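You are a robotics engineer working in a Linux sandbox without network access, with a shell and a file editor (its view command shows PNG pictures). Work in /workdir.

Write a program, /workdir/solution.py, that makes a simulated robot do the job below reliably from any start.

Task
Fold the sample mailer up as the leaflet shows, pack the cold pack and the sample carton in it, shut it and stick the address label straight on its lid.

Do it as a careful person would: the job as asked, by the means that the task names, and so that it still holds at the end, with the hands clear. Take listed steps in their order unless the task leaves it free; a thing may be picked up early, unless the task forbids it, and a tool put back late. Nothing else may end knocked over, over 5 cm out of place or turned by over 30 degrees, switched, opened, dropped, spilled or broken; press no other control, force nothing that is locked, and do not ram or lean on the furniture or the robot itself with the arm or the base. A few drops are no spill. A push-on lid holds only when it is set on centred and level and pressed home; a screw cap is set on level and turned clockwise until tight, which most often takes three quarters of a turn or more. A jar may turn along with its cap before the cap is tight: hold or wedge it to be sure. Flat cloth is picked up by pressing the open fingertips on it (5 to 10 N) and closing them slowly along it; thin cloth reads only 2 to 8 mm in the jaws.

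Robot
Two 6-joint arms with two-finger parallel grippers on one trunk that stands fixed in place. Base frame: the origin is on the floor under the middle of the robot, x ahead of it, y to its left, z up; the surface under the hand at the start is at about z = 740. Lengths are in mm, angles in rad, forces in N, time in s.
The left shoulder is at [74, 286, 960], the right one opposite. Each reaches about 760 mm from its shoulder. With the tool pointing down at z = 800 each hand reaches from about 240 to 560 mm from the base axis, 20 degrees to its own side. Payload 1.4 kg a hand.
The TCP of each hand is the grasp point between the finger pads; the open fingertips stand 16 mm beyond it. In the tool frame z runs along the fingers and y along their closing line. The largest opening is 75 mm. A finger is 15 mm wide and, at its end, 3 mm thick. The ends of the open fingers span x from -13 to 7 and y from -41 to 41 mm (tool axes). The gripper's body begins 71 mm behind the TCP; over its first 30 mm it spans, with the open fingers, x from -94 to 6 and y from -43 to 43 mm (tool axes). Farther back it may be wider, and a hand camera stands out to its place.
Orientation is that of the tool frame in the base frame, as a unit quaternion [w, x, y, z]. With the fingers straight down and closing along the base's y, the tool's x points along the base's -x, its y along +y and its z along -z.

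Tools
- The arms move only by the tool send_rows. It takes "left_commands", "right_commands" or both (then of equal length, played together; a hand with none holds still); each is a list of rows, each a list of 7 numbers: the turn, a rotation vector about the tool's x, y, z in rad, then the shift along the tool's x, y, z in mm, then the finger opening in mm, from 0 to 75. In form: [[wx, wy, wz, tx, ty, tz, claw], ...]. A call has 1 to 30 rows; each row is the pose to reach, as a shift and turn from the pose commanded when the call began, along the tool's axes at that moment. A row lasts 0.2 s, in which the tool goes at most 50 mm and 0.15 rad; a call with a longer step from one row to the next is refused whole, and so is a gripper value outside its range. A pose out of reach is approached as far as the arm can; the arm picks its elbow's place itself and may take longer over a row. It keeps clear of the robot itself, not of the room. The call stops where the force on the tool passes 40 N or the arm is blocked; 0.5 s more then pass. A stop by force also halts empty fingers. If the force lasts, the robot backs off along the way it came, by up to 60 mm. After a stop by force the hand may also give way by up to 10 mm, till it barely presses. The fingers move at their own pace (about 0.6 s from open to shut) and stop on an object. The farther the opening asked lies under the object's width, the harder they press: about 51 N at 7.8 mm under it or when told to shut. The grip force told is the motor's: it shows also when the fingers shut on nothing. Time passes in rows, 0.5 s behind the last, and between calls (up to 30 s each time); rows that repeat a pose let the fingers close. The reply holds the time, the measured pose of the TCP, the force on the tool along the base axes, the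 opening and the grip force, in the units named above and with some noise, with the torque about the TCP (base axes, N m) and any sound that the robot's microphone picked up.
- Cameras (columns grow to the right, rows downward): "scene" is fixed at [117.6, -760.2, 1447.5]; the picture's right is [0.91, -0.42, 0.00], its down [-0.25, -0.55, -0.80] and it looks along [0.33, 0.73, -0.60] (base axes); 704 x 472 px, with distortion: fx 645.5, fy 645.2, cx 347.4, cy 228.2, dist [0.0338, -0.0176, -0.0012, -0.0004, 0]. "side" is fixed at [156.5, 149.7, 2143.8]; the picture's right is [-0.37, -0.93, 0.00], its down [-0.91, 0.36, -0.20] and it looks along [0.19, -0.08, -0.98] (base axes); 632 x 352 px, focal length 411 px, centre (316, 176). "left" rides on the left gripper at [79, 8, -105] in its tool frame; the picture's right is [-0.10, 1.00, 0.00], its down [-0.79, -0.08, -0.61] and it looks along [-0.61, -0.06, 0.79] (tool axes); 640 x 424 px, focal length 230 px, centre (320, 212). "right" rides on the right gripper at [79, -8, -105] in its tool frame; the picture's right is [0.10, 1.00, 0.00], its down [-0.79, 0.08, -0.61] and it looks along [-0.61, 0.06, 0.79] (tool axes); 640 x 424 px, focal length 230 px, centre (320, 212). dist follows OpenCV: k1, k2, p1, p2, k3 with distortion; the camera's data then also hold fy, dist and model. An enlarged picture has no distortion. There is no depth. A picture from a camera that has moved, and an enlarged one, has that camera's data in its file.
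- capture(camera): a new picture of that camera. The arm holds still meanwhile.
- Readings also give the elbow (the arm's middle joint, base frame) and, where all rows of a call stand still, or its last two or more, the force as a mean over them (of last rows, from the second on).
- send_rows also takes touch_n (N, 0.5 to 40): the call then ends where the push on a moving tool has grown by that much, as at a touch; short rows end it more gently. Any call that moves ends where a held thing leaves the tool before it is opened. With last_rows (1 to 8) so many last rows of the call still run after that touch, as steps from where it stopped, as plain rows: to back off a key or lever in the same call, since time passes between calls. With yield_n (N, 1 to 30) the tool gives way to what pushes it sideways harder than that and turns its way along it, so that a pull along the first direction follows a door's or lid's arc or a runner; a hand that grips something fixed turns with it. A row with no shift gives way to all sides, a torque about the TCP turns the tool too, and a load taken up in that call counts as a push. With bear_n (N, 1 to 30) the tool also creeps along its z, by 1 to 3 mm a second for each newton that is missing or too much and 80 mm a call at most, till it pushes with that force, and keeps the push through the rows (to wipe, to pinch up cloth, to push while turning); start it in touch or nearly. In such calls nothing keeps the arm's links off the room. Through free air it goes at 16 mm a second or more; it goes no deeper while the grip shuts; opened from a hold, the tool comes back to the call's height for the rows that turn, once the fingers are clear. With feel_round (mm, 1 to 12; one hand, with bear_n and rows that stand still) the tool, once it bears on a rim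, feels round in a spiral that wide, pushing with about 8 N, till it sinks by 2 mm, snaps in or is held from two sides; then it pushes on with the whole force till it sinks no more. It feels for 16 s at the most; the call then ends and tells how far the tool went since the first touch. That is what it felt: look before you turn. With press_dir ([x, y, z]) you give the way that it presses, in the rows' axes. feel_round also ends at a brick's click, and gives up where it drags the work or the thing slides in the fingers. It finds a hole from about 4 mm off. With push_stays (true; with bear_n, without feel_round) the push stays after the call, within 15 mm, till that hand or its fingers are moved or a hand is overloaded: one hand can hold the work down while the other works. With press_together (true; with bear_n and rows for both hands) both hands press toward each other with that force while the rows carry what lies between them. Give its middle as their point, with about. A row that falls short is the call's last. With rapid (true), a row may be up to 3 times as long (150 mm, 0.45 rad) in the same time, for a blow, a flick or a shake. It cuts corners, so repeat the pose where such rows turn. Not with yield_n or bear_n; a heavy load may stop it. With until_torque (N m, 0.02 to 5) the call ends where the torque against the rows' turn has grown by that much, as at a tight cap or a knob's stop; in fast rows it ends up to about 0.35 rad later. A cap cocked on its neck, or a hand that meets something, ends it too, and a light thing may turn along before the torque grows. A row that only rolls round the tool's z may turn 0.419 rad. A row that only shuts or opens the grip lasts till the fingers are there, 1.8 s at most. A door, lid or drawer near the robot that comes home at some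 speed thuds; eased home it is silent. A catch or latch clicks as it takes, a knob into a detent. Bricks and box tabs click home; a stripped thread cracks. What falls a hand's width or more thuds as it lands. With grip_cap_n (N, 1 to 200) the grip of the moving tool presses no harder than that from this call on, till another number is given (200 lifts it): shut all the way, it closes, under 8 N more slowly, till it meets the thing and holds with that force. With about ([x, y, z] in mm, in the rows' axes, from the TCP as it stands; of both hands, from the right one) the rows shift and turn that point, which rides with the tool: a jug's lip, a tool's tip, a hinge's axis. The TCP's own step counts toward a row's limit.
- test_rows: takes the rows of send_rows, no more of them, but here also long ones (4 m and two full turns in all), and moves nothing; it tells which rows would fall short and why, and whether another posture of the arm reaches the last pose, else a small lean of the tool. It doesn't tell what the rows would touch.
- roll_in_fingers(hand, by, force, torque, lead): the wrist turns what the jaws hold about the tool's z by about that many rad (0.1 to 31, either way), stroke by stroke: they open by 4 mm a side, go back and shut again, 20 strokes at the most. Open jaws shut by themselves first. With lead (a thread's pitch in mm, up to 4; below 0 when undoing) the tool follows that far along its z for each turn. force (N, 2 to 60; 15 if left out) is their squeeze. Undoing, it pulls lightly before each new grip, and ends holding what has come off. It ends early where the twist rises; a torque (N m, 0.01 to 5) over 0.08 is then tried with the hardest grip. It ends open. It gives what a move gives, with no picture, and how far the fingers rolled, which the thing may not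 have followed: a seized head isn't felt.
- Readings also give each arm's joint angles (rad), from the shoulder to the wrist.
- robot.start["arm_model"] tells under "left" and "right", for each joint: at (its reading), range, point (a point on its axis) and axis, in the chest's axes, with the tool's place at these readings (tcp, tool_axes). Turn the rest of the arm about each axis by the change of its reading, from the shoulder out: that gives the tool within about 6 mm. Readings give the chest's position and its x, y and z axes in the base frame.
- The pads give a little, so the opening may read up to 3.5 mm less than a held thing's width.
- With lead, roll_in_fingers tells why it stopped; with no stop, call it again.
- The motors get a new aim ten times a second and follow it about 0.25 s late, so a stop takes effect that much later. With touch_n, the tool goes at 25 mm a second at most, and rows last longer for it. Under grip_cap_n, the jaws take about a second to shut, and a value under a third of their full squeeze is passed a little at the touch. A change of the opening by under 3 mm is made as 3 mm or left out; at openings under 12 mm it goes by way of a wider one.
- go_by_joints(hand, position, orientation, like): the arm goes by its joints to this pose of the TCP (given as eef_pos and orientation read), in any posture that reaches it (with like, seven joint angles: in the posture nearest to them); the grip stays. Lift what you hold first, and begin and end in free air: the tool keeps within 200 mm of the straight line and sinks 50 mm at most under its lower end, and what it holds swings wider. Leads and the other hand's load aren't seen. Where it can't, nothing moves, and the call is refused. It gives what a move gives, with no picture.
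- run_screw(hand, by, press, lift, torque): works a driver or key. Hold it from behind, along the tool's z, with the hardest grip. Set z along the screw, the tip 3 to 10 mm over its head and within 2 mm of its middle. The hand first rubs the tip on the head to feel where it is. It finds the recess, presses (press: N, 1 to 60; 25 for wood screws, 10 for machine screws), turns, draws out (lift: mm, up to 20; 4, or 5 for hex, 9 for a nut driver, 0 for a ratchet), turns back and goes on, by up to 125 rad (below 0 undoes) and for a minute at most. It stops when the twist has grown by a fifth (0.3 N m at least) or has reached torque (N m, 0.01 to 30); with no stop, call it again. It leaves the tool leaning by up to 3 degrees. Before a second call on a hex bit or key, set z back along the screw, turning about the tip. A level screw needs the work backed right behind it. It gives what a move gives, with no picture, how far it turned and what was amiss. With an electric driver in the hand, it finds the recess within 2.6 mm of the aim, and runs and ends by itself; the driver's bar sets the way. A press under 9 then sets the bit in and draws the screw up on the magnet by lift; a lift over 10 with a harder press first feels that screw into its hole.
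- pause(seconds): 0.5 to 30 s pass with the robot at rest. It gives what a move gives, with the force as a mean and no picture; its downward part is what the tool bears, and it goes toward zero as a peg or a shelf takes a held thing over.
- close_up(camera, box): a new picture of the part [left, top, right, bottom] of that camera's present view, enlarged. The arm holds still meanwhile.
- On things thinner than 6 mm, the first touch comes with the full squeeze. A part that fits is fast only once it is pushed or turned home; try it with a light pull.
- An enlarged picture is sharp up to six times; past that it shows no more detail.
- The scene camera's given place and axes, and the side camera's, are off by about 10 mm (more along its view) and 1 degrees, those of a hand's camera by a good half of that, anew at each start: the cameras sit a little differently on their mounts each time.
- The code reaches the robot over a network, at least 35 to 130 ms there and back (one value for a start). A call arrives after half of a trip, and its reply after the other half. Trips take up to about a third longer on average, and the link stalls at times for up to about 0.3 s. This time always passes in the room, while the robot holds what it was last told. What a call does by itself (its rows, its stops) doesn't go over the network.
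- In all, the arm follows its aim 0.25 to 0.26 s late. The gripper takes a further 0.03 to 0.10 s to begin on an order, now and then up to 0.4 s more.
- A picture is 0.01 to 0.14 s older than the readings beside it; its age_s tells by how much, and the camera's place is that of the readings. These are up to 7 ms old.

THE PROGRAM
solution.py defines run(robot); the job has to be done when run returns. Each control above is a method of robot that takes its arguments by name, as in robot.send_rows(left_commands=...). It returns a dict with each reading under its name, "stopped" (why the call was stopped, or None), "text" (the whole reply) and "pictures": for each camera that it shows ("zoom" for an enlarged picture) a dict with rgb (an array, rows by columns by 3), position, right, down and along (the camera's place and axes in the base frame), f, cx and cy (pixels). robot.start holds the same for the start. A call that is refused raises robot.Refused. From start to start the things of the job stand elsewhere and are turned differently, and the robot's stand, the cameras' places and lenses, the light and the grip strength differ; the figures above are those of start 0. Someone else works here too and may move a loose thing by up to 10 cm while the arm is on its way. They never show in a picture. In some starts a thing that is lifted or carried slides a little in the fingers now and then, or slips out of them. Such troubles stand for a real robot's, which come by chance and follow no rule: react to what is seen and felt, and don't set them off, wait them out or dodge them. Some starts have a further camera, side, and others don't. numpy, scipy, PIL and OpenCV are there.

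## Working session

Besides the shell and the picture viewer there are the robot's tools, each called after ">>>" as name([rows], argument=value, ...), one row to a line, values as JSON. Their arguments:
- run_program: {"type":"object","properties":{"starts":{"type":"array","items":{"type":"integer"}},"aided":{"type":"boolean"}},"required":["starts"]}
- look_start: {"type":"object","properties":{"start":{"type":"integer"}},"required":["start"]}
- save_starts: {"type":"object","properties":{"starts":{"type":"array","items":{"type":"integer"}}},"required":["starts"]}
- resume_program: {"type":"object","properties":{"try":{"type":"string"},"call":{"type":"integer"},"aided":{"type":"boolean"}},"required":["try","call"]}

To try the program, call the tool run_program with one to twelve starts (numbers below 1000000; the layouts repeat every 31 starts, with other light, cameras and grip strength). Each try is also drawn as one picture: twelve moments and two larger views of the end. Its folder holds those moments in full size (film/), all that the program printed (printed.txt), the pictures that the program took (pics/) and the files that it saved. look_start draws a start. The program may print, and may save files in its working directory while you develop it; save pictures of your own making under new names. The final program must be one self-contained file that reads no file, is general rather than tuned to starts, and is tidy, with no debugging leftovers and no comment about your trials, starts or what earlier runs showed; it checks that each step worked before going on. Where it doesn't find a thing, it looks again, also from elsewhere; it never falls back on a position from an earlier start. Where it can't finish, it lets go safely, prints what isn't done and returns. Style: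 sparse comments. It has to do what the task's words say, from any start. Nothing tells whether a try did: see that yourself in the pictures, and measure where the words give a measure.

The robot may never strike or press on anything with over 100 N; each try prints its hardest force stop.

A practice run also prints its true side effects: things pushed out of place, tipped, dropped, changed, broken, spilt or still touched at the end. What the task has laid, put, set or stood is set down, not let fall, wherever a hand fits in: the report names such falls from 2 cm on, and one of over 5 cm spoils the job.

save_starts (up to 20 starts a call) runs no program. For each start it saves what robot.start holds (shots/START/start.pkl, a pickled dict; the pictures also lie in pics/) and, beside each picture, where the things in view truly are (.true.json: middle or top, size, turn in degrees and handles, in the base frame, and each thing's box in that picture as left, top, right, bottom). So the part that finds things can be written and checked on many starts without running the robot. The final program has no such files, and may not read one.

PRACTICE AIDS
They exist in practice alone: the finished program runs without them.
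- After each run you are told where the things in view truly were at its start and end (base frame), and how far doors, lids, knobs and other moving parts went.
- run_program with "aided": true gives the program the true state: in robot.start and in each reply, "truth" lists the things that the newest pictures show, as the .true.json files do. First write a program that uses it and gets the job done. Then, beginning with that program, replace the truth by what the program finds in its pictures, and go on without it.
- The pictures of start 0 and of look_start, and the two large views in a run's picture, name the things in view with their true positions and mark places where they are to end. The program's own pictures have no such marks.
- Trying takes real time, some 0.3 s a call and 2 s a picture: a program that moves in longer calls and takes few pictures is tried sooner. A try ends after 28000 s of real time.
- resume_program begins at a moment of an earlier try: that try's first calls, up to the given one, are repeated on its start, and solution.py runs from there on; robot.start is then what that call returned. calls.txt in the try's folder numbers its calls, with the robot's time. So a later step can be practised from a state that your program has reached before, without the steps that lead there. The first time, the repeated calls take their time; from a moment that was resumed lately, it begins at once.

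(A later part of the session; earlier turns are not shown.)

```bash
cd /workdir; cat src/i_fold.py src/m_run.py
```

```text
# ---------------------------------------------------------------- folding

LIFTED = "left back ear"
FLOOR_HOLD = tool((-58, -25, CARD), 20, 40, -30)


def ear_grip(front=0.0, back=0.0):
    """The left hand's grip on the back ear, with the creases before it at these angles."""
    return hinged(-59, front) @ frame(LIFTED, {LIFTED: 32, "back": back}) @ tool((-99, 92, CARD / 2), -5, 90, 90)


def lift_ear(b):
    """Walks the ear up by its edge, so that a finger fits under it."""
    def edge(angle, out, up=0):
        return raised(tool(spot(LIFTED, {LIFTED: angle}, -140.4 - out, 84, 0), 0, 8, 90), up)

    def inward(angle):
        return 6 * frame(LIFTED, {LIFTED: angle})[:3, 0]

    down = -2.5 * UP
    b.approach("left", 0, edge(0, 16, 50), to(edge(0, 16, 15), 20), to(edge(0, 16, -1), 5), to(force=down))
    b.do("left", [to(edge(0, 2, -1), 4, down + (2.5, 0, 0)), to(force=down + (4.5, 0, 0)), to(force=inward(0) + down / 2, hold=1),
                  to(force=inward(0)), *[to(edge(k, 2), 3, inward(k)) for k in (9, 18, 27, 36, 45)],
                  to(edge(45, 8), 8), to(edge(45, 22), 10), to(edge(22, 28, 20), 20)], braced=True)
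    b.bent(LIFTED, 32)


@insisting("the back ear could not be gripped", 4)
def take_ear(b):
    lift_ear(b)
    lift_ear(b)
    b.look(["left"], LIFTED)
    if b.angles[LIFTED] < 8:
        return False
    grip = ear_grip()
    wide = shift(*12 * grip[:3, 1] * np.sign(grip[2, 1])) @ grip
    b.approach("left", 34, shift(-62, 0, 25) @ wide, to(shift(-58, 0, 0) @ wide, 10), to(wide, 8))
    b.do("left", [to(grip, 4, claw=0, hold=3)])
    if b.pinches("left"):
        b.angles[LIFTED] = 32
        return True
    b.let_go("left", 34, 60)
    b.look(["left"], LIFTED)
    return False


@insisting("the front wall does not stay up")
def crease_front(b):
    """Holds the front wall down and swings the rest of the blank up about its crease."""
    def lifted(k):
        return ear_grip(front=k), rx(k), (b.moment("front", k) + 40 * np.cos(np.radians(k))) / 151 * UP

    b.hold("right", tool((-20, -88, CARD), 30, 32, -30), 12)
    b.sweep("left", [[lifted(k) for k in ks] for ks in ((10, 20, 30), (40, 50, 60), (70, 78))], 12)
    b.bent("front", 78)
    b.do("left", [to(ear_grip(front=k), 15) for k in (68, 58, 48, 38)])
    held = b.goal("right")
    b.do("right", b.eased("right") + [to(hinged(-59, -15) @ backed(held, 20), 8), to(raised(backed(held, 60), 30), 20)])
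    b.do("left", [to(ear_grip(front=k), 12) for k in (28, 18, 8, 0)])
    b.look(["right"], "front")
    return b.angles["front"] > 22


@insisting("the back wall does not lift")
def lever_back(b):
    """Levers the back wall up by its ear, so that a finger fits under it."""
    def levered(k):
        return ear_grip(back=k), rx(k), 0.8 * b.moment("back", k) / 34 * UP

    b.hold("right", FLOOR_HOLD, 18)
    if not b.pinches("left"):
        take_ear(b)
    b.sweep("left", [[levered(15), levered(30)], [levered(44)]], 3)
    b.bent("back", 44)
    rest = ear_grip(back=b.angles["back"])
    b.do("left", [to(rest, 4), to(claw=24, hold=2), to(backed(rest, 50), 10)], braced=True)
    b.angles[LIFTED] = 17
    b.look(["left"], "back", LIFTED)
    return b.angles["back"] > 10


def back_push(b, angle, drag=None):
    """The stage of a sweep that has the back wall at this angle."""
    y, slope = np.interp(angle, (55, 114), (122, 118)), np.interp(angle, (35, 48, 90, 114, 158), (24, 19, 19, 25, 37))
    drag = np.interp(angle, (45, 80, 124, 140, 158), (0, 0.3, 0.35, 0.3, 0.15)) if drag is None else drag
    force = (b.moment("back", angle) + 35 * np.cos(np.radians(angle)) + 56 * max(0, angle - 135)) / (y - 59)
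    return against("back" if y < 122 else "lid", {"back": angle}, -66, y, 5, 90 - slope, 90), rx(angle), force * vec(0, -drag, 1)


def behind_back(b, angle):
    return shift(0, 15, 0) @ back_push(b, angle - 4)[0]


def release_back(b, angle):
    """Lets the back wall spring back from this angle."""
    b.bent("back", angle + 2)
    clear = behind_back(b, b.angles["back"] - 6)
    easing = [back_push(b, k, 0.2) for k in np.arange(angle - 13, b.angles["back"], -14)]
    b.do("left", [to(T, 10, R @ push) for T, R, push in easing]
         + [to(clear, 8), to(shift(-120, 0, 0) @ clear, 20), to(shift(-140, 0, 60) @ clear, 30)], braced=True)
    b.lift_off("right", 70)
    b.look(HANDS, "back", "lid", "left back ear", "right back ear")


@insisting("the back wall does not come up")
def raise_back(b):
    """Slips a finger under the back wall and bends that over until the lid nears the holding hand."""
    def under(x, z):
        return tool((x, 122, z), 5, 63, 90)

    if not b.rig.arms["right"].force.any():
        b.hold("right", FLOOR_HOLD, 18)
    b.approach("left", 0, under(-175, 30), to(under(-150, 4), 10), to(under(-115, 4), 8))
    b.do("left", [to(under(-85, 4), 6, (1, 0, 0.3)), to(under(-64, 7), 5, (1.5, 0, 1))])
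    b.sweep("left", [[back_push(b, k) for k in ks] for ks in ((35,), (45, 55), (68, 80), (92, 104), (114,), (114,))])
    release_back(b, 114)
    return b.angles["back"] > 42


@insisting("the mailer does not slide away from the robot")
def push_away(b, site):
    """Pushes the mailer by the foot of its back wall until the hands have room in front of it."""
    distance = (inv(b.M) @ site)[1, 3]
    if distance > 9:
        start = tool((0, 35, 10), 60, 15, -60)
        b.approach("left", 0, raised(start, 70), to(start, 10))
        b.do("left", [to(shift(0, 21 + distance, 0) @ start, 5, hold=1), to(shift(0, distance - 10, 70) @ start, 12)])
        b.M = b.M @ shift(0, distance, 0)
        b.look(HANDS, "back")
    return (inv(b.M) @ site)[1, 3] < 14


@insisting("the back wall does not stay up")
def crease_back(b):
    """Bends the back wall on, with the mailer held beside the lid's way."""
    rest = min(75, b.angles["back"])
    start = behind_back(b, rest)
    b.hold("right", tool((-184, 0, CARD), 45, 18, 45), 28)
    b.approach("left", 0, shift(-120, 0, 0) @ start, to(start, 12))
    b.sweep("left", [[back_push(b, k) for k in ks] for ks in ((rest + 5, (rest + 90) / 2, 85), (100, 112), (124, 134), (143, 150), (154,), (158,), (158,))])
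    release_back(b, 156)
    return b.angles["back"] > 72


def front_grip(angle):
    return hinged(-59, 90 - angle) @ tool((-52, -59, 26), 0, 36)


@insisting("the front wall could not be gripped")
def take_front(b):
    """Grips the front wall, stands it upright and holds the mailer down by it."""
    around = pose(front_grip(68)[:3, :3], spot("front", b.angles, -52, -88, CARD))
    around = around @ shift(0, -18 * np.sign(around[1, 1]), 0)
    b.approach("left", 38, backed(around, 80), to(backed(around, 40), 15), to(around, 8))
    b.do("left", [to(front_grip(68), 4, -4 * UP, claw=0, hold=4)])
    if b.pinches("left"):
        b.do("left", [to(front_grip(91), 4, -6 * UP, hold=2)])
        b.angles["front"] = 90
        return True
    b.let_go("left", 38)
    b.look(["left"], "front")
    return False


def raise_walls(b):
    b.hold("right", tool((-40, 80, CARD), 15, 38), 18)
    b.look(["left"])
    take_ear(b)
    b.lift_off("right")
    b.move_on("left", 0)
    crease_front(b)
    lever_back(b)
    raise_back(b)
    push_away(b, b.next_site())
    crease_back(b)
    take_front(b)
    b.look(["right"], "front")


@insisting("an ear does not stay in")
def fold_ear(b, hand, wall):
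    """Bends an ear so far over that it springs back to a right angle."""
    ear, model = f"{hand} {wall} ear", f"left {wall} ear"
    end = 172 if wall == "back" else 164

    def pushed(k, share=1.0):
        angles = {**b.angles, model: k}
        if wall == "back":
            y, attitude = np.interp(k, (90, 140), (72, 66)), (np.interp(k, (0, 90, 165), (0, 30, 45)), 55, 75)
        else:
            y, attitude = -76, (np.interp(k, (0, 90, 165), (-10, 15, 6)), 45, 85)
        return against(model, angles, -127, y, *attitude), frame(model, angles)[:3, :3], share * b.moment(ear, k) / 42 * vec(0.2, 0, 1)

    start = pushed(min(0, b.angles[ear]) - 22)[0]
    b.approach(hand, 0, raised(backed(start, 60), 30), to(backed(start, 40), 20), to(start, 10))
    b.sweep(hand, [[pushed(k) for k in ks] for ks in ((0, 20, 40), (60, 80, 100), (120, 140), (155, end))], 8)
    back = [pushed(*stage) for stage in ((145, 0.4), (120, 0.2), (95, 0), (70, 0))]
    b.do(hand, [to(T, 12, R @ push) for T, R, push in back] + [to(raised(backed(back[-1][0], 50), 30), 20)], braced=True)
    b.bent(ear, end - 8)
    b.look([hand], ear, wall)
    return b.angles[ear] > 78


@insisting("the back wall leans out too far")
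def right_back(b):
    """Pushes the back wall upright again."""
    def behind(k):
        return against("back", {"back": k}, -62, 112, 0, 58, 90)

    start, clear = behind(min(74, b.angles["back"]) - 15), behind(66)
    b.approach("right", 0, shift(-110, 0, 10) @ start, to(start, 10))
    b.do("right", [to(behind(80), 5, (0, -1, 0)), to(behind(94), 5, (0, -4, 0), hold=2), to(behind(86), 3), to(clear, 6),
                   to(shift(-110, 0, 10) @ clear, 15)], braced=True)
    b.look(["right"], "back")
    return b.angles["back"] > 70


def pinch_ears(b, middle):
    """Takes both right ears in one grip and draws them down, which stands the back wall upright."""
    def grip(z, y=0):
        return tool((-85, middle + y, z), 0, 0, 90, 35)

    b.approach("right", 34, backed(grip(18), 110), to(backed(grip(18), 50), 15), to(grip(14), 6))
    b.do("right", [to(grip(5), 3), to(force=-4 * UP, hold=1)])
    floor, rise = b.tip("right")[2, 3], max(0, 87.5 - b.angles["back"])
    b.do("right", [to(grip(floor), 3), to(grip(floor + rise, rise / 4), 3, hold=1)])
    b.rig.settle("right", 0.7)
    b.do("right", [to(claw=0, hold=12)], grip_cap_n=5)
    b.do("right", [to(grip(floor), 2, -7 * UP, hold=1), to(force=-11 * UP, hold=1)])
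    b.do("right", [to(force=-11 * UP, hold=5)], grip_cap_n=200)
    b.angles["back"] = 88


def join_ears(b):
    """Hands the mailer over to the right hand, which then keeps both walls up by their ears."""
    middle = 11
    for _ in range(5):
        if not b.pinches("left"):
            take_front(b)
            b.look(["right"], "right front ear", "right back ear")
        for wall in ("back", "front"):
            if b.angles[f"right {wall} ear"] < 72:
                fold_ear(b, "right", wall)
        if b.angles["back"] < 75:
            right_back(b)
        held = b.goal("left")
        b.do("left", [to(hinged(-59, 2 - np.degrees(np.arctan(held[2, 1] / held[1, 1]))) @ held, 3, -10 * UP)])
        with contextlib.suppress(Miss):
            pinch_ears(b, middle)
            b.look([])
            if b.pinches("right") and b.angles["back"] > 83:
                b.let_go("left")
                b.look(["left"], "front")
                if min(b.angles["front"], b.angles["back"]) > 80:
                    return
            middle += 3 if b.angles["back"] < b.angles["front"] else -3
            b.let_go("right", 34, 110)
            b.look(["right"], "front", "right back ear", "right front ear")
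    raise Trouble("the right ears could not be gripped together")


def fold_ears(b):
    b.move_on("left")
    join_ears(b)
    b.move_on("right")
    fold_ear(b, "left", "back")
    fold_ear(b, "left", "front")


def wall_grip(z, gap=9.4, tilt=0):
    """The hand astride a side wall, its outer finger on the outer face."""
    return tool((gap / 2 - 89.8, -12, z), 0, tilt, 90, 19)


def seat_tabs(b, hand):
    """Draws the inner wall down in a light grip until its tabs click into the floor."""
    for _ in range(4):
        b.do(hand, [to(claw=0, hold=7)], grip_cap_n=7)
        b.do(hand, [to(wall_grip(12), 2, -12 * UP, hold=1), to(wall_grip(6), 2, -14 * UP, hold=2)])
        if "click" in b.rig.heard:
            break
        b.do(hand, [to(force=-3 * UP), to(claw=17, hold=3), to(wall_grip(22), 4, hold=1)], grip_cap_n=200)
        b.do(hand, [to(claw=0, hold=5)])
    b.do(hand, [to(force=-10 * UP, claw=0, hold=4)], grip_cap_n=200)
    return "click" in b.rig.heard


@insisting("a side wall does not lock")
def roll_side(b, hand):
    """Raises the outer wall, rolls the inner one in over the ears and keeps hold of both."""
    outer, top, inner = (f"{hand} {part}" for part in ("outer", "top", "inner"))

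    def pushed(up, over, tilt, gap=0, s=25, pull=0.0):
        angles = {"left outer": up, "left top": over / 2, "left inner": over / 2}
        place = ("left inner", angles, -158.1 - s, -12)
        T = against(*place, 0, tilt, 90, 19) if up + over < 190 else tool(spot(*place, 0), 0, tilt, 90, 19)
        force = max(b.moment(top, over / 2) / (s + 3), b.moment(outer, up) / (s + 3 + 63 * np.cos(np.radians(over))) if over < 30 else 0)
        return shift(*-gap / 2 * T[:3, 1] * np.sign(T[0, 1])) @ T, frame("left inner", angles)[:3, :3], force * vec(-pull, 0, 1)

    holder, under = other(hand), tool((-195, -12, 6), 0, 46, 90, 19)
    held = b.goal(holder)
    b.travel(hand, b.place(hand, shift(-40, 0, 45) @ under), 0)
    b.do(holder, [to(force=-4 * UP), to(about((-88, 0, 0), ry(-8)) @ held, 5, hold=1)])
    b.do(hand, [to(shift(-38, 0, 0) @ under, 12), to(under, 8)], free=True)
    b.do(holder, [to(held, 5), to(force=-12 * UP, hold=1)])
    b.angles[outer] = 6
    b.look([], outer)
    b.sweep(hand, [[pushed(20, 3, 46, s=40), pushed(35, 6, 45, s=40), pushed(50, 14, 45, s=30)], [pushed(65, 24, 44), pushed(80, 40, 40)]], 8)
    T, R, push = pushed(80, 40, 40, 44)
    b.do(hand, [to(between(b.goal(hand), T, i / 4), 8, R @ push, claw=11 * i) for i in (1, 2, 3, 4)])
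    b.sweep(hand, [[pushed(88, 62, 34, 44, pull=0.2), pushed(90, 90, 26, 44, pull=0.3)], [pushed(90, 110, 20, 44, 28, 0.2), pushed(90, 128, 14, 44, 32)]], 7)
    b.do(hand, [to(wall_grip(28, 44, 6), 4, -3 * UP), to(wall_grip(18, 44), 4, -2 * UP, hold=1)])
    b.rig.heard = ""
    for _ in range(3):
        if b.do(hand, [to(wall_grip(18, gap), 3, claw=gap) for gap in (36, 28, 20) if gap < b.gap(hand)] + [to(wall_grip(18), 3, claw=0, hold=4)]):
            break
    b.angles.update({outer: 90, top: 86, inner: 94, f"{hand} front ear": 90, f"{hand} back ear": 90})
    if seat_tabs(b, hand):
        return True
    b.let_go(hand, 44, 100)
    b.look([hand], outer, top, inner)
    return False


def roll_sides(b):
    roll_side(b, "left")
    b.let_go("right", 24, 110)
    b.look(["right"], "right front ear", "right back ear")
    b.move_on("left")
    roll_side(b, "right")
    b.let_go("right")
    b.move_on("left")
    b.let_go("left")
    b.look(HANDS, "lid")
    for hand in HANDS:
        b.hold(hand, tool((-82.5, -2, 67), 0, 0, 0, 12), 25)
        b.lift_off(hand)
        b.lookout(hand)
    b.look(HANDS, "lid", "left outer", "right outer")
    if min(b.angles[wall] for wall in ("front", "back", "left outer", "right outer")) < 80:
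        raise Trouble("the walls have sprung open")


# ---------------------------------------------------------------- the job

STEPS = [
    ("finding the things", survey_room),
    ("choosing where to work", choose_sites),
    ("laying the blank out", place_blank),
    ("raising the front and back walls", raise_walls),
    ("folding the ears in", fold_ears),
    ("rolling the side walls in", roll_sides),
    ("packing", pack_goods),
    ("folding the lid's flaps", fold_flaps),
    ("shutting the lid", shut_lid),
    ("sticking the label on", stick_label),
]


def withdraw(b):
    """Lets go of what the hands hold and takes them clear."""
    for hand in HANDS:
        if b.rig.arms[hand].force.any() or b.pinches(hand):
            b.let_go(hand, 40, 60)
    for hand in HANDS:
        b.travel(hand, park(hand), 75)


def run(robot):
    b, todo = Bench(robot), list(STEPS)
    try:
        while todo:
            todo[0][1](b)
            todo.pop(0)
    except (Trouble, robot.Refused) as trouble:
        print(f"Stopped: {trouble}. Not done: {'; '.join(name for name, _ in todo)}.")
    try:
        withdraw(b)
    except (Trouble, robot.Refused) as trouble:
        print(f"The hands are not parked: {trouble}.")
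```

```bash
cd /workdir; cat src/e_box.py src/f_room.py src/f_way.py src/j_pack.py
```

```text
# ---------------------------------------------------------------- the mailer

def mirrored(points, s):
    return np.array([(s * x, y) for x, y in points], float)


def whole(half):
    return np.array(half + [(-x, y) for x, y in half[::-1]], float)


EAR = [(85, 62), (136, 62), (140.4, 65.8), (140.4, 103.5), (115.1, 117.4), (85, 119.4)]
WING = [(76.7, 123.5), (86, 125.3), (94, 128.7), (104, 135.7), (114.2, 146.2), (123.8, 159.3), (131.8, 172.4),
        (131.8, 210.2), (76.7, 230)]
INNER = [(158.1, -56), (220.1, -52.8), (220.1, 52.8), (158.1, 56)]

# Each panel: its parent, a point of its crease, the way from the crease into it, its outline. All as they lie flat.
PANELS = {
    "floor": (None, (0, 0), (1, 0), rectangle(-88.2, 88.2, -59, 59)),
    "front": ("floor", (0, -59), (0, -1), whole([(86.3, -59), (86.3, -121.3)] + HALF[4:0:-1])),
    "back": ("floor", (0, 59), (0, 1), rectangle(-86.3, 86.3, 59, 122.2)),
    "lid": ("back", (0, 122.2), (0, 1), rectangle(-78, 78, 122.2, 236.8)),
    "tuck": ("lid", (0, 236.8), (0, 1), whole([(73, 236.8)] + HALF[-5:])),
}
for hand_name, sign in (("left", -1), ("right", 1)):
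    PANELS.update({
        hand_name + " front ear": ("front", (85 * sign, 0), (sign, 0), mirrored(EAR, sign) * (1, -1)),
        hand_name + " back ear": ("back", (85 * sign, 0), (sign, 0), mirrored(EAR, sign)),
        hand_name + " outer": ("floor", (88.2 * sign, 0), (sign, 0), mirrored(rectangle(88.2, 151.4, -60.3, 60.3), sign)),
        hand_name + " top": (hand_name + " outer", (151.4 * sign, 0), (sign, 0), mirrored(rectangle(151.4, 158.1, -56, 56), sign)),
        hand_name + " inner": (hand_name + " top", (158.1 * sign, 0), (sign, 0), mirrored(INNER, sign)),
        hand_name + " wing": ("lid", (76.7 * sign, 0), (sign, 0), mirrored(WING, sign)),
    })


def frame(panel, angles):
    """Where a panel's flat coordinates go, in the mailer's frame, with the creases at these angles."""
    parent, (x, y), (dx, dy), _ = PANELS[panel]
    if parent is None:
        return np.eye(4)
    R, P = rot(np.radians(angles.get(panel, 0)) * vec(dy, -dx, 0)), vec(x, y, CARD / 2)
    return frame(parent, angles) @ pose(R, P - R @ P)


def spot(panel, angles, x, y, z=CARD / 2):
    return tf(frame(panel, angles), (x, y, z))


def tool(point, heading=90.0, tilt=0.0, roll=0.0, lean=0.0):
    """A tip pose in the mailer's frame, for the left hand.

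    The fingers tilt so that they point toward heading, and lean to its left. With no roll the jaws close across that
    heading and the camera is underneath; roll turns the hand counterclockwise as seen from above.
    """
    return pose(rz(heading) @ ry(-tilt) @ rx(lean) @ rz(roll) @ DOWN, point)


def for_hand(hand, T):
    """The left hand's pose, or its mirror image for the right hand."""
    return T if hand == "left" else np.diag([-1.0, 1, 1, 1]) @ T @ np.diag([1.0, -1, 1, 1])


@functools.cache
def hull(gap, depth=0):
    """Points on the hand, in the tip frame, from that far behind the tip on."""
    points = [(x, s * (gap / 2 + thick), -d) for d in range(depth, 88, 8) for s in (-1, 1) for thick in (0, 3 + 0.2 * d)
              for x in np.linspace(7, -13 - 0.75 * max(0, d - 25), 2 + d // 25)]
    points += [(x, y, z) for x in np.linspace(-94, 6, 5) for y in np.linspace(-52, 52, 5) for z in (-87, -117)]
    points += [(35 * np.cos(a) - 44, 35 * np.sin(a), z) for a in np.arange(8) * np.pi / 4 for z in range(-130, -231, -25)]
    points += [(x, 0, -125) for x in (20, 40)] + [(79 + x, y, z - 121) for x in (-16, 16) for y in (-20, 20) for z in (-16, 12)]
    return np.array(points, float)


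# ---------------------------------------------------------------- the room

class Block:
    """An upright box on the table: its pose, its half sizes, its height."""

    def __init__(self, place, half, height):
        self.place, self.half, self.height = place, vec(*half), height

    def beside(self, P):
        """Level distances of points from it, negative inside."""
        d = abs((P[..., :2] - self.place[:2, 3]) @ self.place[:2, :2]) - self.half
        return np.linalg.norm(np.maximum(d, 0), axis=-1) + np.minimum(d.max(-1), 0)

    def solid(self):
        return solid(self.place, (*-self.half, -100), (*self.half, self.height))


class Room:
    """What the hands and the blank have to keep clear of."""

    def __init__(self):
        self.blocks = {"feeder": Block(flat(500, -340, 0), (270, 280), 80), "leaflet": Block(flat(800, 0, 0), (160, 500), 260)}
        self.edge = flat(250, 0, 0)

    def inland(self, P):
        return (P - self.edge[:2, 3]) @ self.edge[:2, 0]

    def solids(self, but=None):
        return [BEAM] + [block.solid() for name, block in self.blocks.items() if name != but]


# ---------------------------------------------------------------- pushing the flat blank

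CENTRE, SPREAD = vec(0, 58), 150.0
# Seats for a fingertip in the outline: the place, the open side, how far off it a push may point.
SEATS = [((0, -117), -90, 55), ((0, 298), 90, 10)] + [
    ((s * x, y), 90 + s * (side - 90), cone) for s in (-1, 1) for (x, y), side, cone in (
        ((147, -66), -45, 55), ((147, 66), 45, 55), ((103, 126), 20, 80), ((80, 238), 35, 45), ((200, -60), -90, 10),
        ((200, 60), 90, 10), ((226, 0), 0, 10), ((79, 262), 0, 10), ((138, 192), 0, 10), ((70, -127), -90, 10))]
RIM = edge_points([OUTLINE], 22, 4)[0]


def carried(states, points):
    """Points of the blank for states (x, y, yaw in rad)."""
    c, s = np.cos(states[..., 2:]), np.sin(states[..., 2:])
    return np.stack([states[..., :1] + c * points[..., 0] - s * points[..., 1],
                     states[..., 1:2] + s * points[..., 0] + c * points[..., 1]], -1)


def strokes():
    """Every push: its seat, the seat's open side, and the blank's path in its own frame."""
    seats, sides, paths = [], [], []
    for point, side, cone in SEATS:
        for off in np.linspace(-cone, cone, 3 + 2 * int(cone / 20)):
            f, r = rz(side + 180 + off)[:2, 0], np.subtract(point, CENTRE)
            w = (r[0] * f[1] - r[1] * f[0]) / SPREAD ** 2 + 1e-7
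            pole = CENTRE + vec(-f[1], f[0]) / w
            speed = abs(w) * np.linalg.norm(point - pole)
            for length in (10, 20, 35, 60, 100, 160, 240)[:7 if cone > 10 else 5]:
                a = np.linspace(0, 1, 7) * length * w / speed
                turned = carried(np.c_[0 * a, 0 * a, a], pole[None])[:, 0]
                seats.append(point), sides.append(rz(side)[:2, 0]), paths.append(np.c_[pole - turned, a])
    return np.array(seats, float), np.array(sides), np.array(paths)


def plan_strokes(room, M, goal, depth=5, width=30):
    """First strokes of the best ways found to push the blank from M to goal, the best one first."""
    seats, sides, paths = strokes()
    target = vec(*tf(goal, (*CENTRE, 0))[:2], np.radians(yaw_of(goal)))

    def crowding(states):
        rim = carried(states, RIM)
        total = np.maximum(0, 55 - room.inland(carried(states, CENTRE[None])[..., 0, :])) / 10
        for block in room.blocks.values():
            total = total + np.maximum(0, 14 - block.beside(rim).min(-1)) / (10 if block.height > 40 else 25)
        return total

    def remainder(states):
        away = np.linalg.norm(carried(states, CENTRE[None])[..., 0, :] - target[:2], axis=-1)
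        off = np.hypot(away, 150 * wrap(states[..., 2] - target[2], 2 * np.pi))
        return off / 60 + 1.5 * np.clip((off - 6) / 10, 0, 1)

    states, spent, first = vec(*M[:2, 3], np.radians(yaw_of(M)))[None], np.zeros(1), None
    least = np.full(len(paths), np.inf)
    for _ in range(depth):
        ways = np.concatenate([carried(states[:, None], paths[None, ..., :2]), (states[:, None, None, 2] + paths[..., 2])[..., None]], -1)
        tips = np.concatenate([carried(ways[:, :, 0], (seats + 24 * sides)[None, :, None]),
                               carried(ways[:, :, ::2], seats[None, :, None, None])[..., 0, :]], 2)
        reach = np.min([np.maximum(abs(np.linalg.norm(tips - shoulder(h)[:2], axis=-1) - 380).max(-1), 110) for h in HANDS], 0)
        fit = (reach < 190) & (room.inland(tips).min(-1) > 14) & (tips[..., 0].min(-1) > 228)
        for block in room.blocks.values():
            fit &= block.beside(tips).min(-1) > (50 if block.height > 40 else 24)
        node, stroke = np.nonzero(fit)
        ends = ways[node, stroke, -1]
        cost = spent[node] + 0.6 + (reach[node, stroke] - 110) / 200
        kept = np.argsort(cost + remainder(ends))[:25 * width]
        node, stroke, ends, cost = node[kept], stroke[kept], ends[kept], cost[kept]
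        cost += np.maximum(0, crowding(ways[node, stroke, 2::2]).max(-1) - 0.9 * crowding(states)[node])
        origin = stroke if first is None else first[node]
        np.minimum.at(least, origin, cost + remainder(ends))
        order = np.argsort(cost + remainder(ends))
        cells = np.round(ends[order] / (25, 25, 0.15))
        kept = order[np.sort(np.unique(cells, axis=0, return_index=True)[1])[:width]]
        states, spent, first = ends[kept], cost[kept], origin[kept]
    return [(seats[k], sides[k], paths[k]) for k in np.argsort(least)[:12] if np.isfinite(least[k])]


def reaching(hand, point, roll):
    """A tip pose at a point near the table, leaning outward as far as its distance asks."""
    d = point[:2] - shoulder(hand)[:2]
    return tool(point, np.degrees(np.arctan2(d[1], d[0])), np.clip((np.linalg.norm(d) - 370) / 5, 0, 42), roll)


def stroke_poses(room, M, seat, side, path):
    """The hand that suits a stroke best and its poses: above, down, seated, along. None if neither can."""
    points = [(*(seat + 24 * side), 70), (*(seat + 24 * side), -1)] + [(*p, -1) for p in carried(path, seat[None])[:, 0]]
    options = []
    for hand in HANDS:
        for roll in range(-90, 91, 30):
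            poses = [reaching(hand, p, roll) @ shift(3 * abs(roll) / 90, 0, 0) for p in tf(M, points)]
            if inverse(hand, poses[1]) is not None:
                options.append((ease(hand, poses, room.solids(), hull(0)) - abs(roll) / 900 - np.linalg.norm(poses[4][:3, 3] - shoulder(hand)) / 2000, hand, poses))
    return max((o for o in options if o[0] > -0.15), key=lambda o: o[0], default=(0, None, None))[1:]


def overlook(solids, hand, point, height=130):
    """A pose from which the hand's camera sees the point well, or None where there is no room for one."""
    d = point[:2] - shoulder(hand)[:2]
    options = [(-9, None)]
    for pitch in range(0, 46, 9):
        for turn in (0, -25, 25, -50, 50):
            T = tool((0, 0, 0), np.degrees(np.arctan2(d[1], d[0])) + turn, pitch)
            C = T @ camera_mount(hand)
            gaze = C[:3, 2] - 0.25 * C[:3, 1]
            T[:3, 3] = point + vec(0, 0, height) - (C[:3, 3] - gaze * (height + C[2, 3]) / gaze[2]) * (1, 1, 0)
            if margin(hand, T) > 0.05 and distances(body(hand, inverse(hand, T), hull(60)), solids) > 25:
                options.append((ease(hand, [T], solids, hull(60)) - pitch / 150 - abs(turn) / 200, T))
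    return best(options)[1]


# ---------------------------------------------------------------- ways through free air

def solid(T, low, high):
    """A box between two corners in the frame T: the inverse of its middle's pose, and its half sizes."""
    low, high = vec(*low), vec(*high)
    return inv(T @ shift(*(low + high) / 2)), abs(high - low) / 2


BEAM = solid(np.eye(4), (-75, -436, 805), (170, 436, 865))
TABLETOP = solid(np.eye(4), (0, -900, 600), (1200, 900, TABLE))


def mailer_solids(M, angles):
    return [solid(M @ frame(name, angles), (*outline.min(0), 0), (*outline.max(0), CARD)) for name, (*_, outline) in PANELS.items()]


def body(hand, q, points):
    """Points of the tip frame, and some on the wrist and forearm, in the base frame."""
    frames = links(hand, q)[0]
    wrist = [(x, y, z) for x in (230, 325) for y in (-38, 38) for z in (220, 290, 360)]
    forearm = [(x, y, z) for x in range(50, 250, 45) for y in (-35, 35) for z in (290, 360)]
    return np.vstack([tf(frames[-1] @ pose(DOWN, (221, 0, 67.7)), points), tf(frames[3], wrist), tf(frames[2], forearm)])


def distances(points, solids):
    """For each cloud of points, its least distance from the boxes, negative inside."""
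    least = np.full(points.shape[:-2], np.inf)
    for F, half in solids:
        d = abs(tf(F, points)) - half
        least = np.minimum(least, (np.linalg.norm(np.maximum(d, 0), axis=-1) + np.minimum(d.max(-1), 0)).min(-1))
    return least


def ease(hand, poses, solids, points):
    """1 where the joints and these points of the hand have ample room in all poses, under 0 where they have none."""
    joints = (min(margin(hand, T) for T in poses) - 0.05) / 0.3
    return joints if joints < 0 else min(1, joints, distances(np.array([tf(T, points) for T in poses]), solids).min() / 25)


def plan_way(hand, A, B, solids, gap, load=None):
    """Poses to swing through from A to B that leave room to the solids, B the last."""
    points = hull(gap) if load is None else np.vstack([hull(gap), load])
    rng = np.random.default_rng(1)
    a, b = inverse(hand, A), inverse(hand, B)
    if a is None or b is None:
        raise Trouble(f"the {hand} hand does not reach {B[:3, 3].round()}")
    vias = [shift(dx, 0, dz) @ T @ shift(0, 0, -back) for T in (A, B) for dx, dz, back in (
        (0, 0, 40), (0, 0, 90), (0, 40, 0), (0, 100, 0), (0, 180, 0), (-70, 40, 0), (0, 60, 60))]
    vias += [shift(*rng.normal((-20, 60 * SIDE[hand], 70), 80)) @ between(A, B, rng.uniform()) for _ in range(70)]
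    nodes = np.array([a, b] + [inverse(hand, T) for T in vias + [park(hand)] if margin(hand, T) > 0.08])
    room = distances(np.array([body(hand, q, points) for q in nodes]), solids)
    kept = np.r_[0, 1, 2 + np.flatnonzero(room[2:] > min(20, room[:2].min() + 5))]
    nodes, room = nodes[kept], np.minimum(room[kept], 28)
    tips = np.array([forward(hand, q)[:3, 3] for q in nodes])
    cost = np.maximum(np.linalg.norm(tips - tips[:, None], axis=-1), 250 * abs(nodes - nodes[:, None]).max(-1)) + 30
    checked = set()
    while True:
        before = dijkstra(cost, indices=0, return_predecessors=True)[1]
        way = [1]
        while way[0] != 0:
            way.insert(0, before[way[0]])
        fresh = [(i, j) for i, j in zip(way, way[1:]) if (i, j) not in checked]
        if not fresh or len(checked) > 500:
            return [forward(hand, nodes[i]) for i in way[1:]]
        for i, j in fresh:
            s = np.linspace(0, 1, int(cost[i, j] / 18) + 2)
            left = distances(np.array([body(hand, nodes[i] + t * (nodes[j] - nodes[i]), points) for t in s]), solids)
            wanted = np.minimum(28, 0.15 * cost[i, j] * np.minimum(s, 1 - s) + np.where(s < 0.5, room[i], room[j]) - 3)
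            cost[i, j] = cost[j, i] = cost[i, j] + 3 * np.sum(np.maximum(0, wanted - left) ** 2)
            checked |= {(i, j), (j, i)}


# ---------------------------------------------------------------- packing

def sight_near(b, camera, name, near):
    view = b.rig.zoom(camera, tf(near, 1.9 * corners_of(name)))
    return view and sighting(view, name, near)


def holds(b, name):
    return abs(b.gap("left") - THINGS[name][2] + 1) < 5


def pick(b, name):
    """Takes a thing by its long sides; tells whether that has worked."""
    find(b, name)
    easy, T = grasp(b, b.things[name], b.solids("left", name))
    if easy < 0:
        slide(b, name, free_spot(b, name))
        return False
    b.travel("left", raised(T @ GRIP, 40), 75)
    b.rig.settle("left")
    seen = sight_near(b, "left", name, T)
    if seen is None or np.linalg.norm((seen - T)[:3, 3]) > 15:
        return False
    T = T @ flat(*(inv(T) @ seen)[:2, 3], wrap(yaw_of(inv(T) @ seen), 180), 0)
    b.rig.follow("left", [to(T @ GRIP, 8, hold=1)], free=True)
    b.rig.settle("left")
    b.rig.follow("left", [to(claw=0, hold=7)], grip_cap_n=8)
    if holds(b, name):
        b.rig.follow("left", [to(raised(T @ GRIP, 12), 6)], free=True)
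        del b.room.blocks[name]
        return True
    b.rig.follow("left", [to(claw=75, hold=3), to(raised(T @ GRIP, 50), 12)])
    return False


def berth(name, packed):
    """Where in the mailer a thing is to lie: along its depth, beside what is in it or else on top of that."""
    _, length, width, height = THINGS[name]
    for x in (30, -33, -42, 42):
        place = flat(x, 2, 90, CARD + height)
        if Block(place, (length / 2, width / 2), 0).beside(packed).min(initial=99) > 6:
            return place
    return flat(np.clip(packed[:, 0].mean(), -30, 30), 2, 90, packed[:, 2].max() + height)


def lying_inside(b, name, place):
    """Points round the thing's top, in the mailer's frame, if it lies in there as low as the place; else None."""
    b.look(["left"])
    b.travel("left", b.M @ tool((9, -25, 135), 0), 75)
    seen = sight_near(b, "left", name, b.M @ shift(0, 0, place[2, 3]))
    if seen is None:
        return None
    note(b, name, seen)
    del b.room.blocks[name]
    top = corners_of(name)[1::2]
    rim = tf(inv(b.M) @ seen, edge_points([top])[0])
    return rim if abs(rim[:, 0]).max() < 83 and abs(rim[:, 1]).max() < 63 else None


def pack(b, name, packed):
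    """Lays a thing in the mailer, against the back wall; gives the points round its top."""
    place = berth(name, packed)

    def over(y, z):
        return shift(0, y, z) @ place @ GRIP

    for _ in range(5):
        if not pick(b, name):
            continue
        if b.carry("left", b.M @ shift(0, -4, 96 - place[2, 3]) @ place @ GRIP, tf(inv(GRIP), corners_of(name))) and holds(b, name):
            if b.do("left", [to(over(0, 24), 10)], free=True):
                b.rig.settle("left")
                b.do("left", [to(over(0, 0), 4), to(force=-3 * UP), to(over(5, 0), 3, -2 * UP, hold=1), to()])
            b.do("left", [to(claw=THINGS[name][2] + 5, hold=3), to(over(2, 34), 8), to(over(-12, 94), 20)], grip_cap_n=200)
        rim = lying_inside(b, name, place)
        if rim is not None:
            return rim
    raise Trouble(f"the {name} could not be packed")


def pack_goods(b):
    packed = np.zeros((0, 3))
    for name in GOODS:
        packed = np.vstack([packed, pack(b, name, packed)])
```

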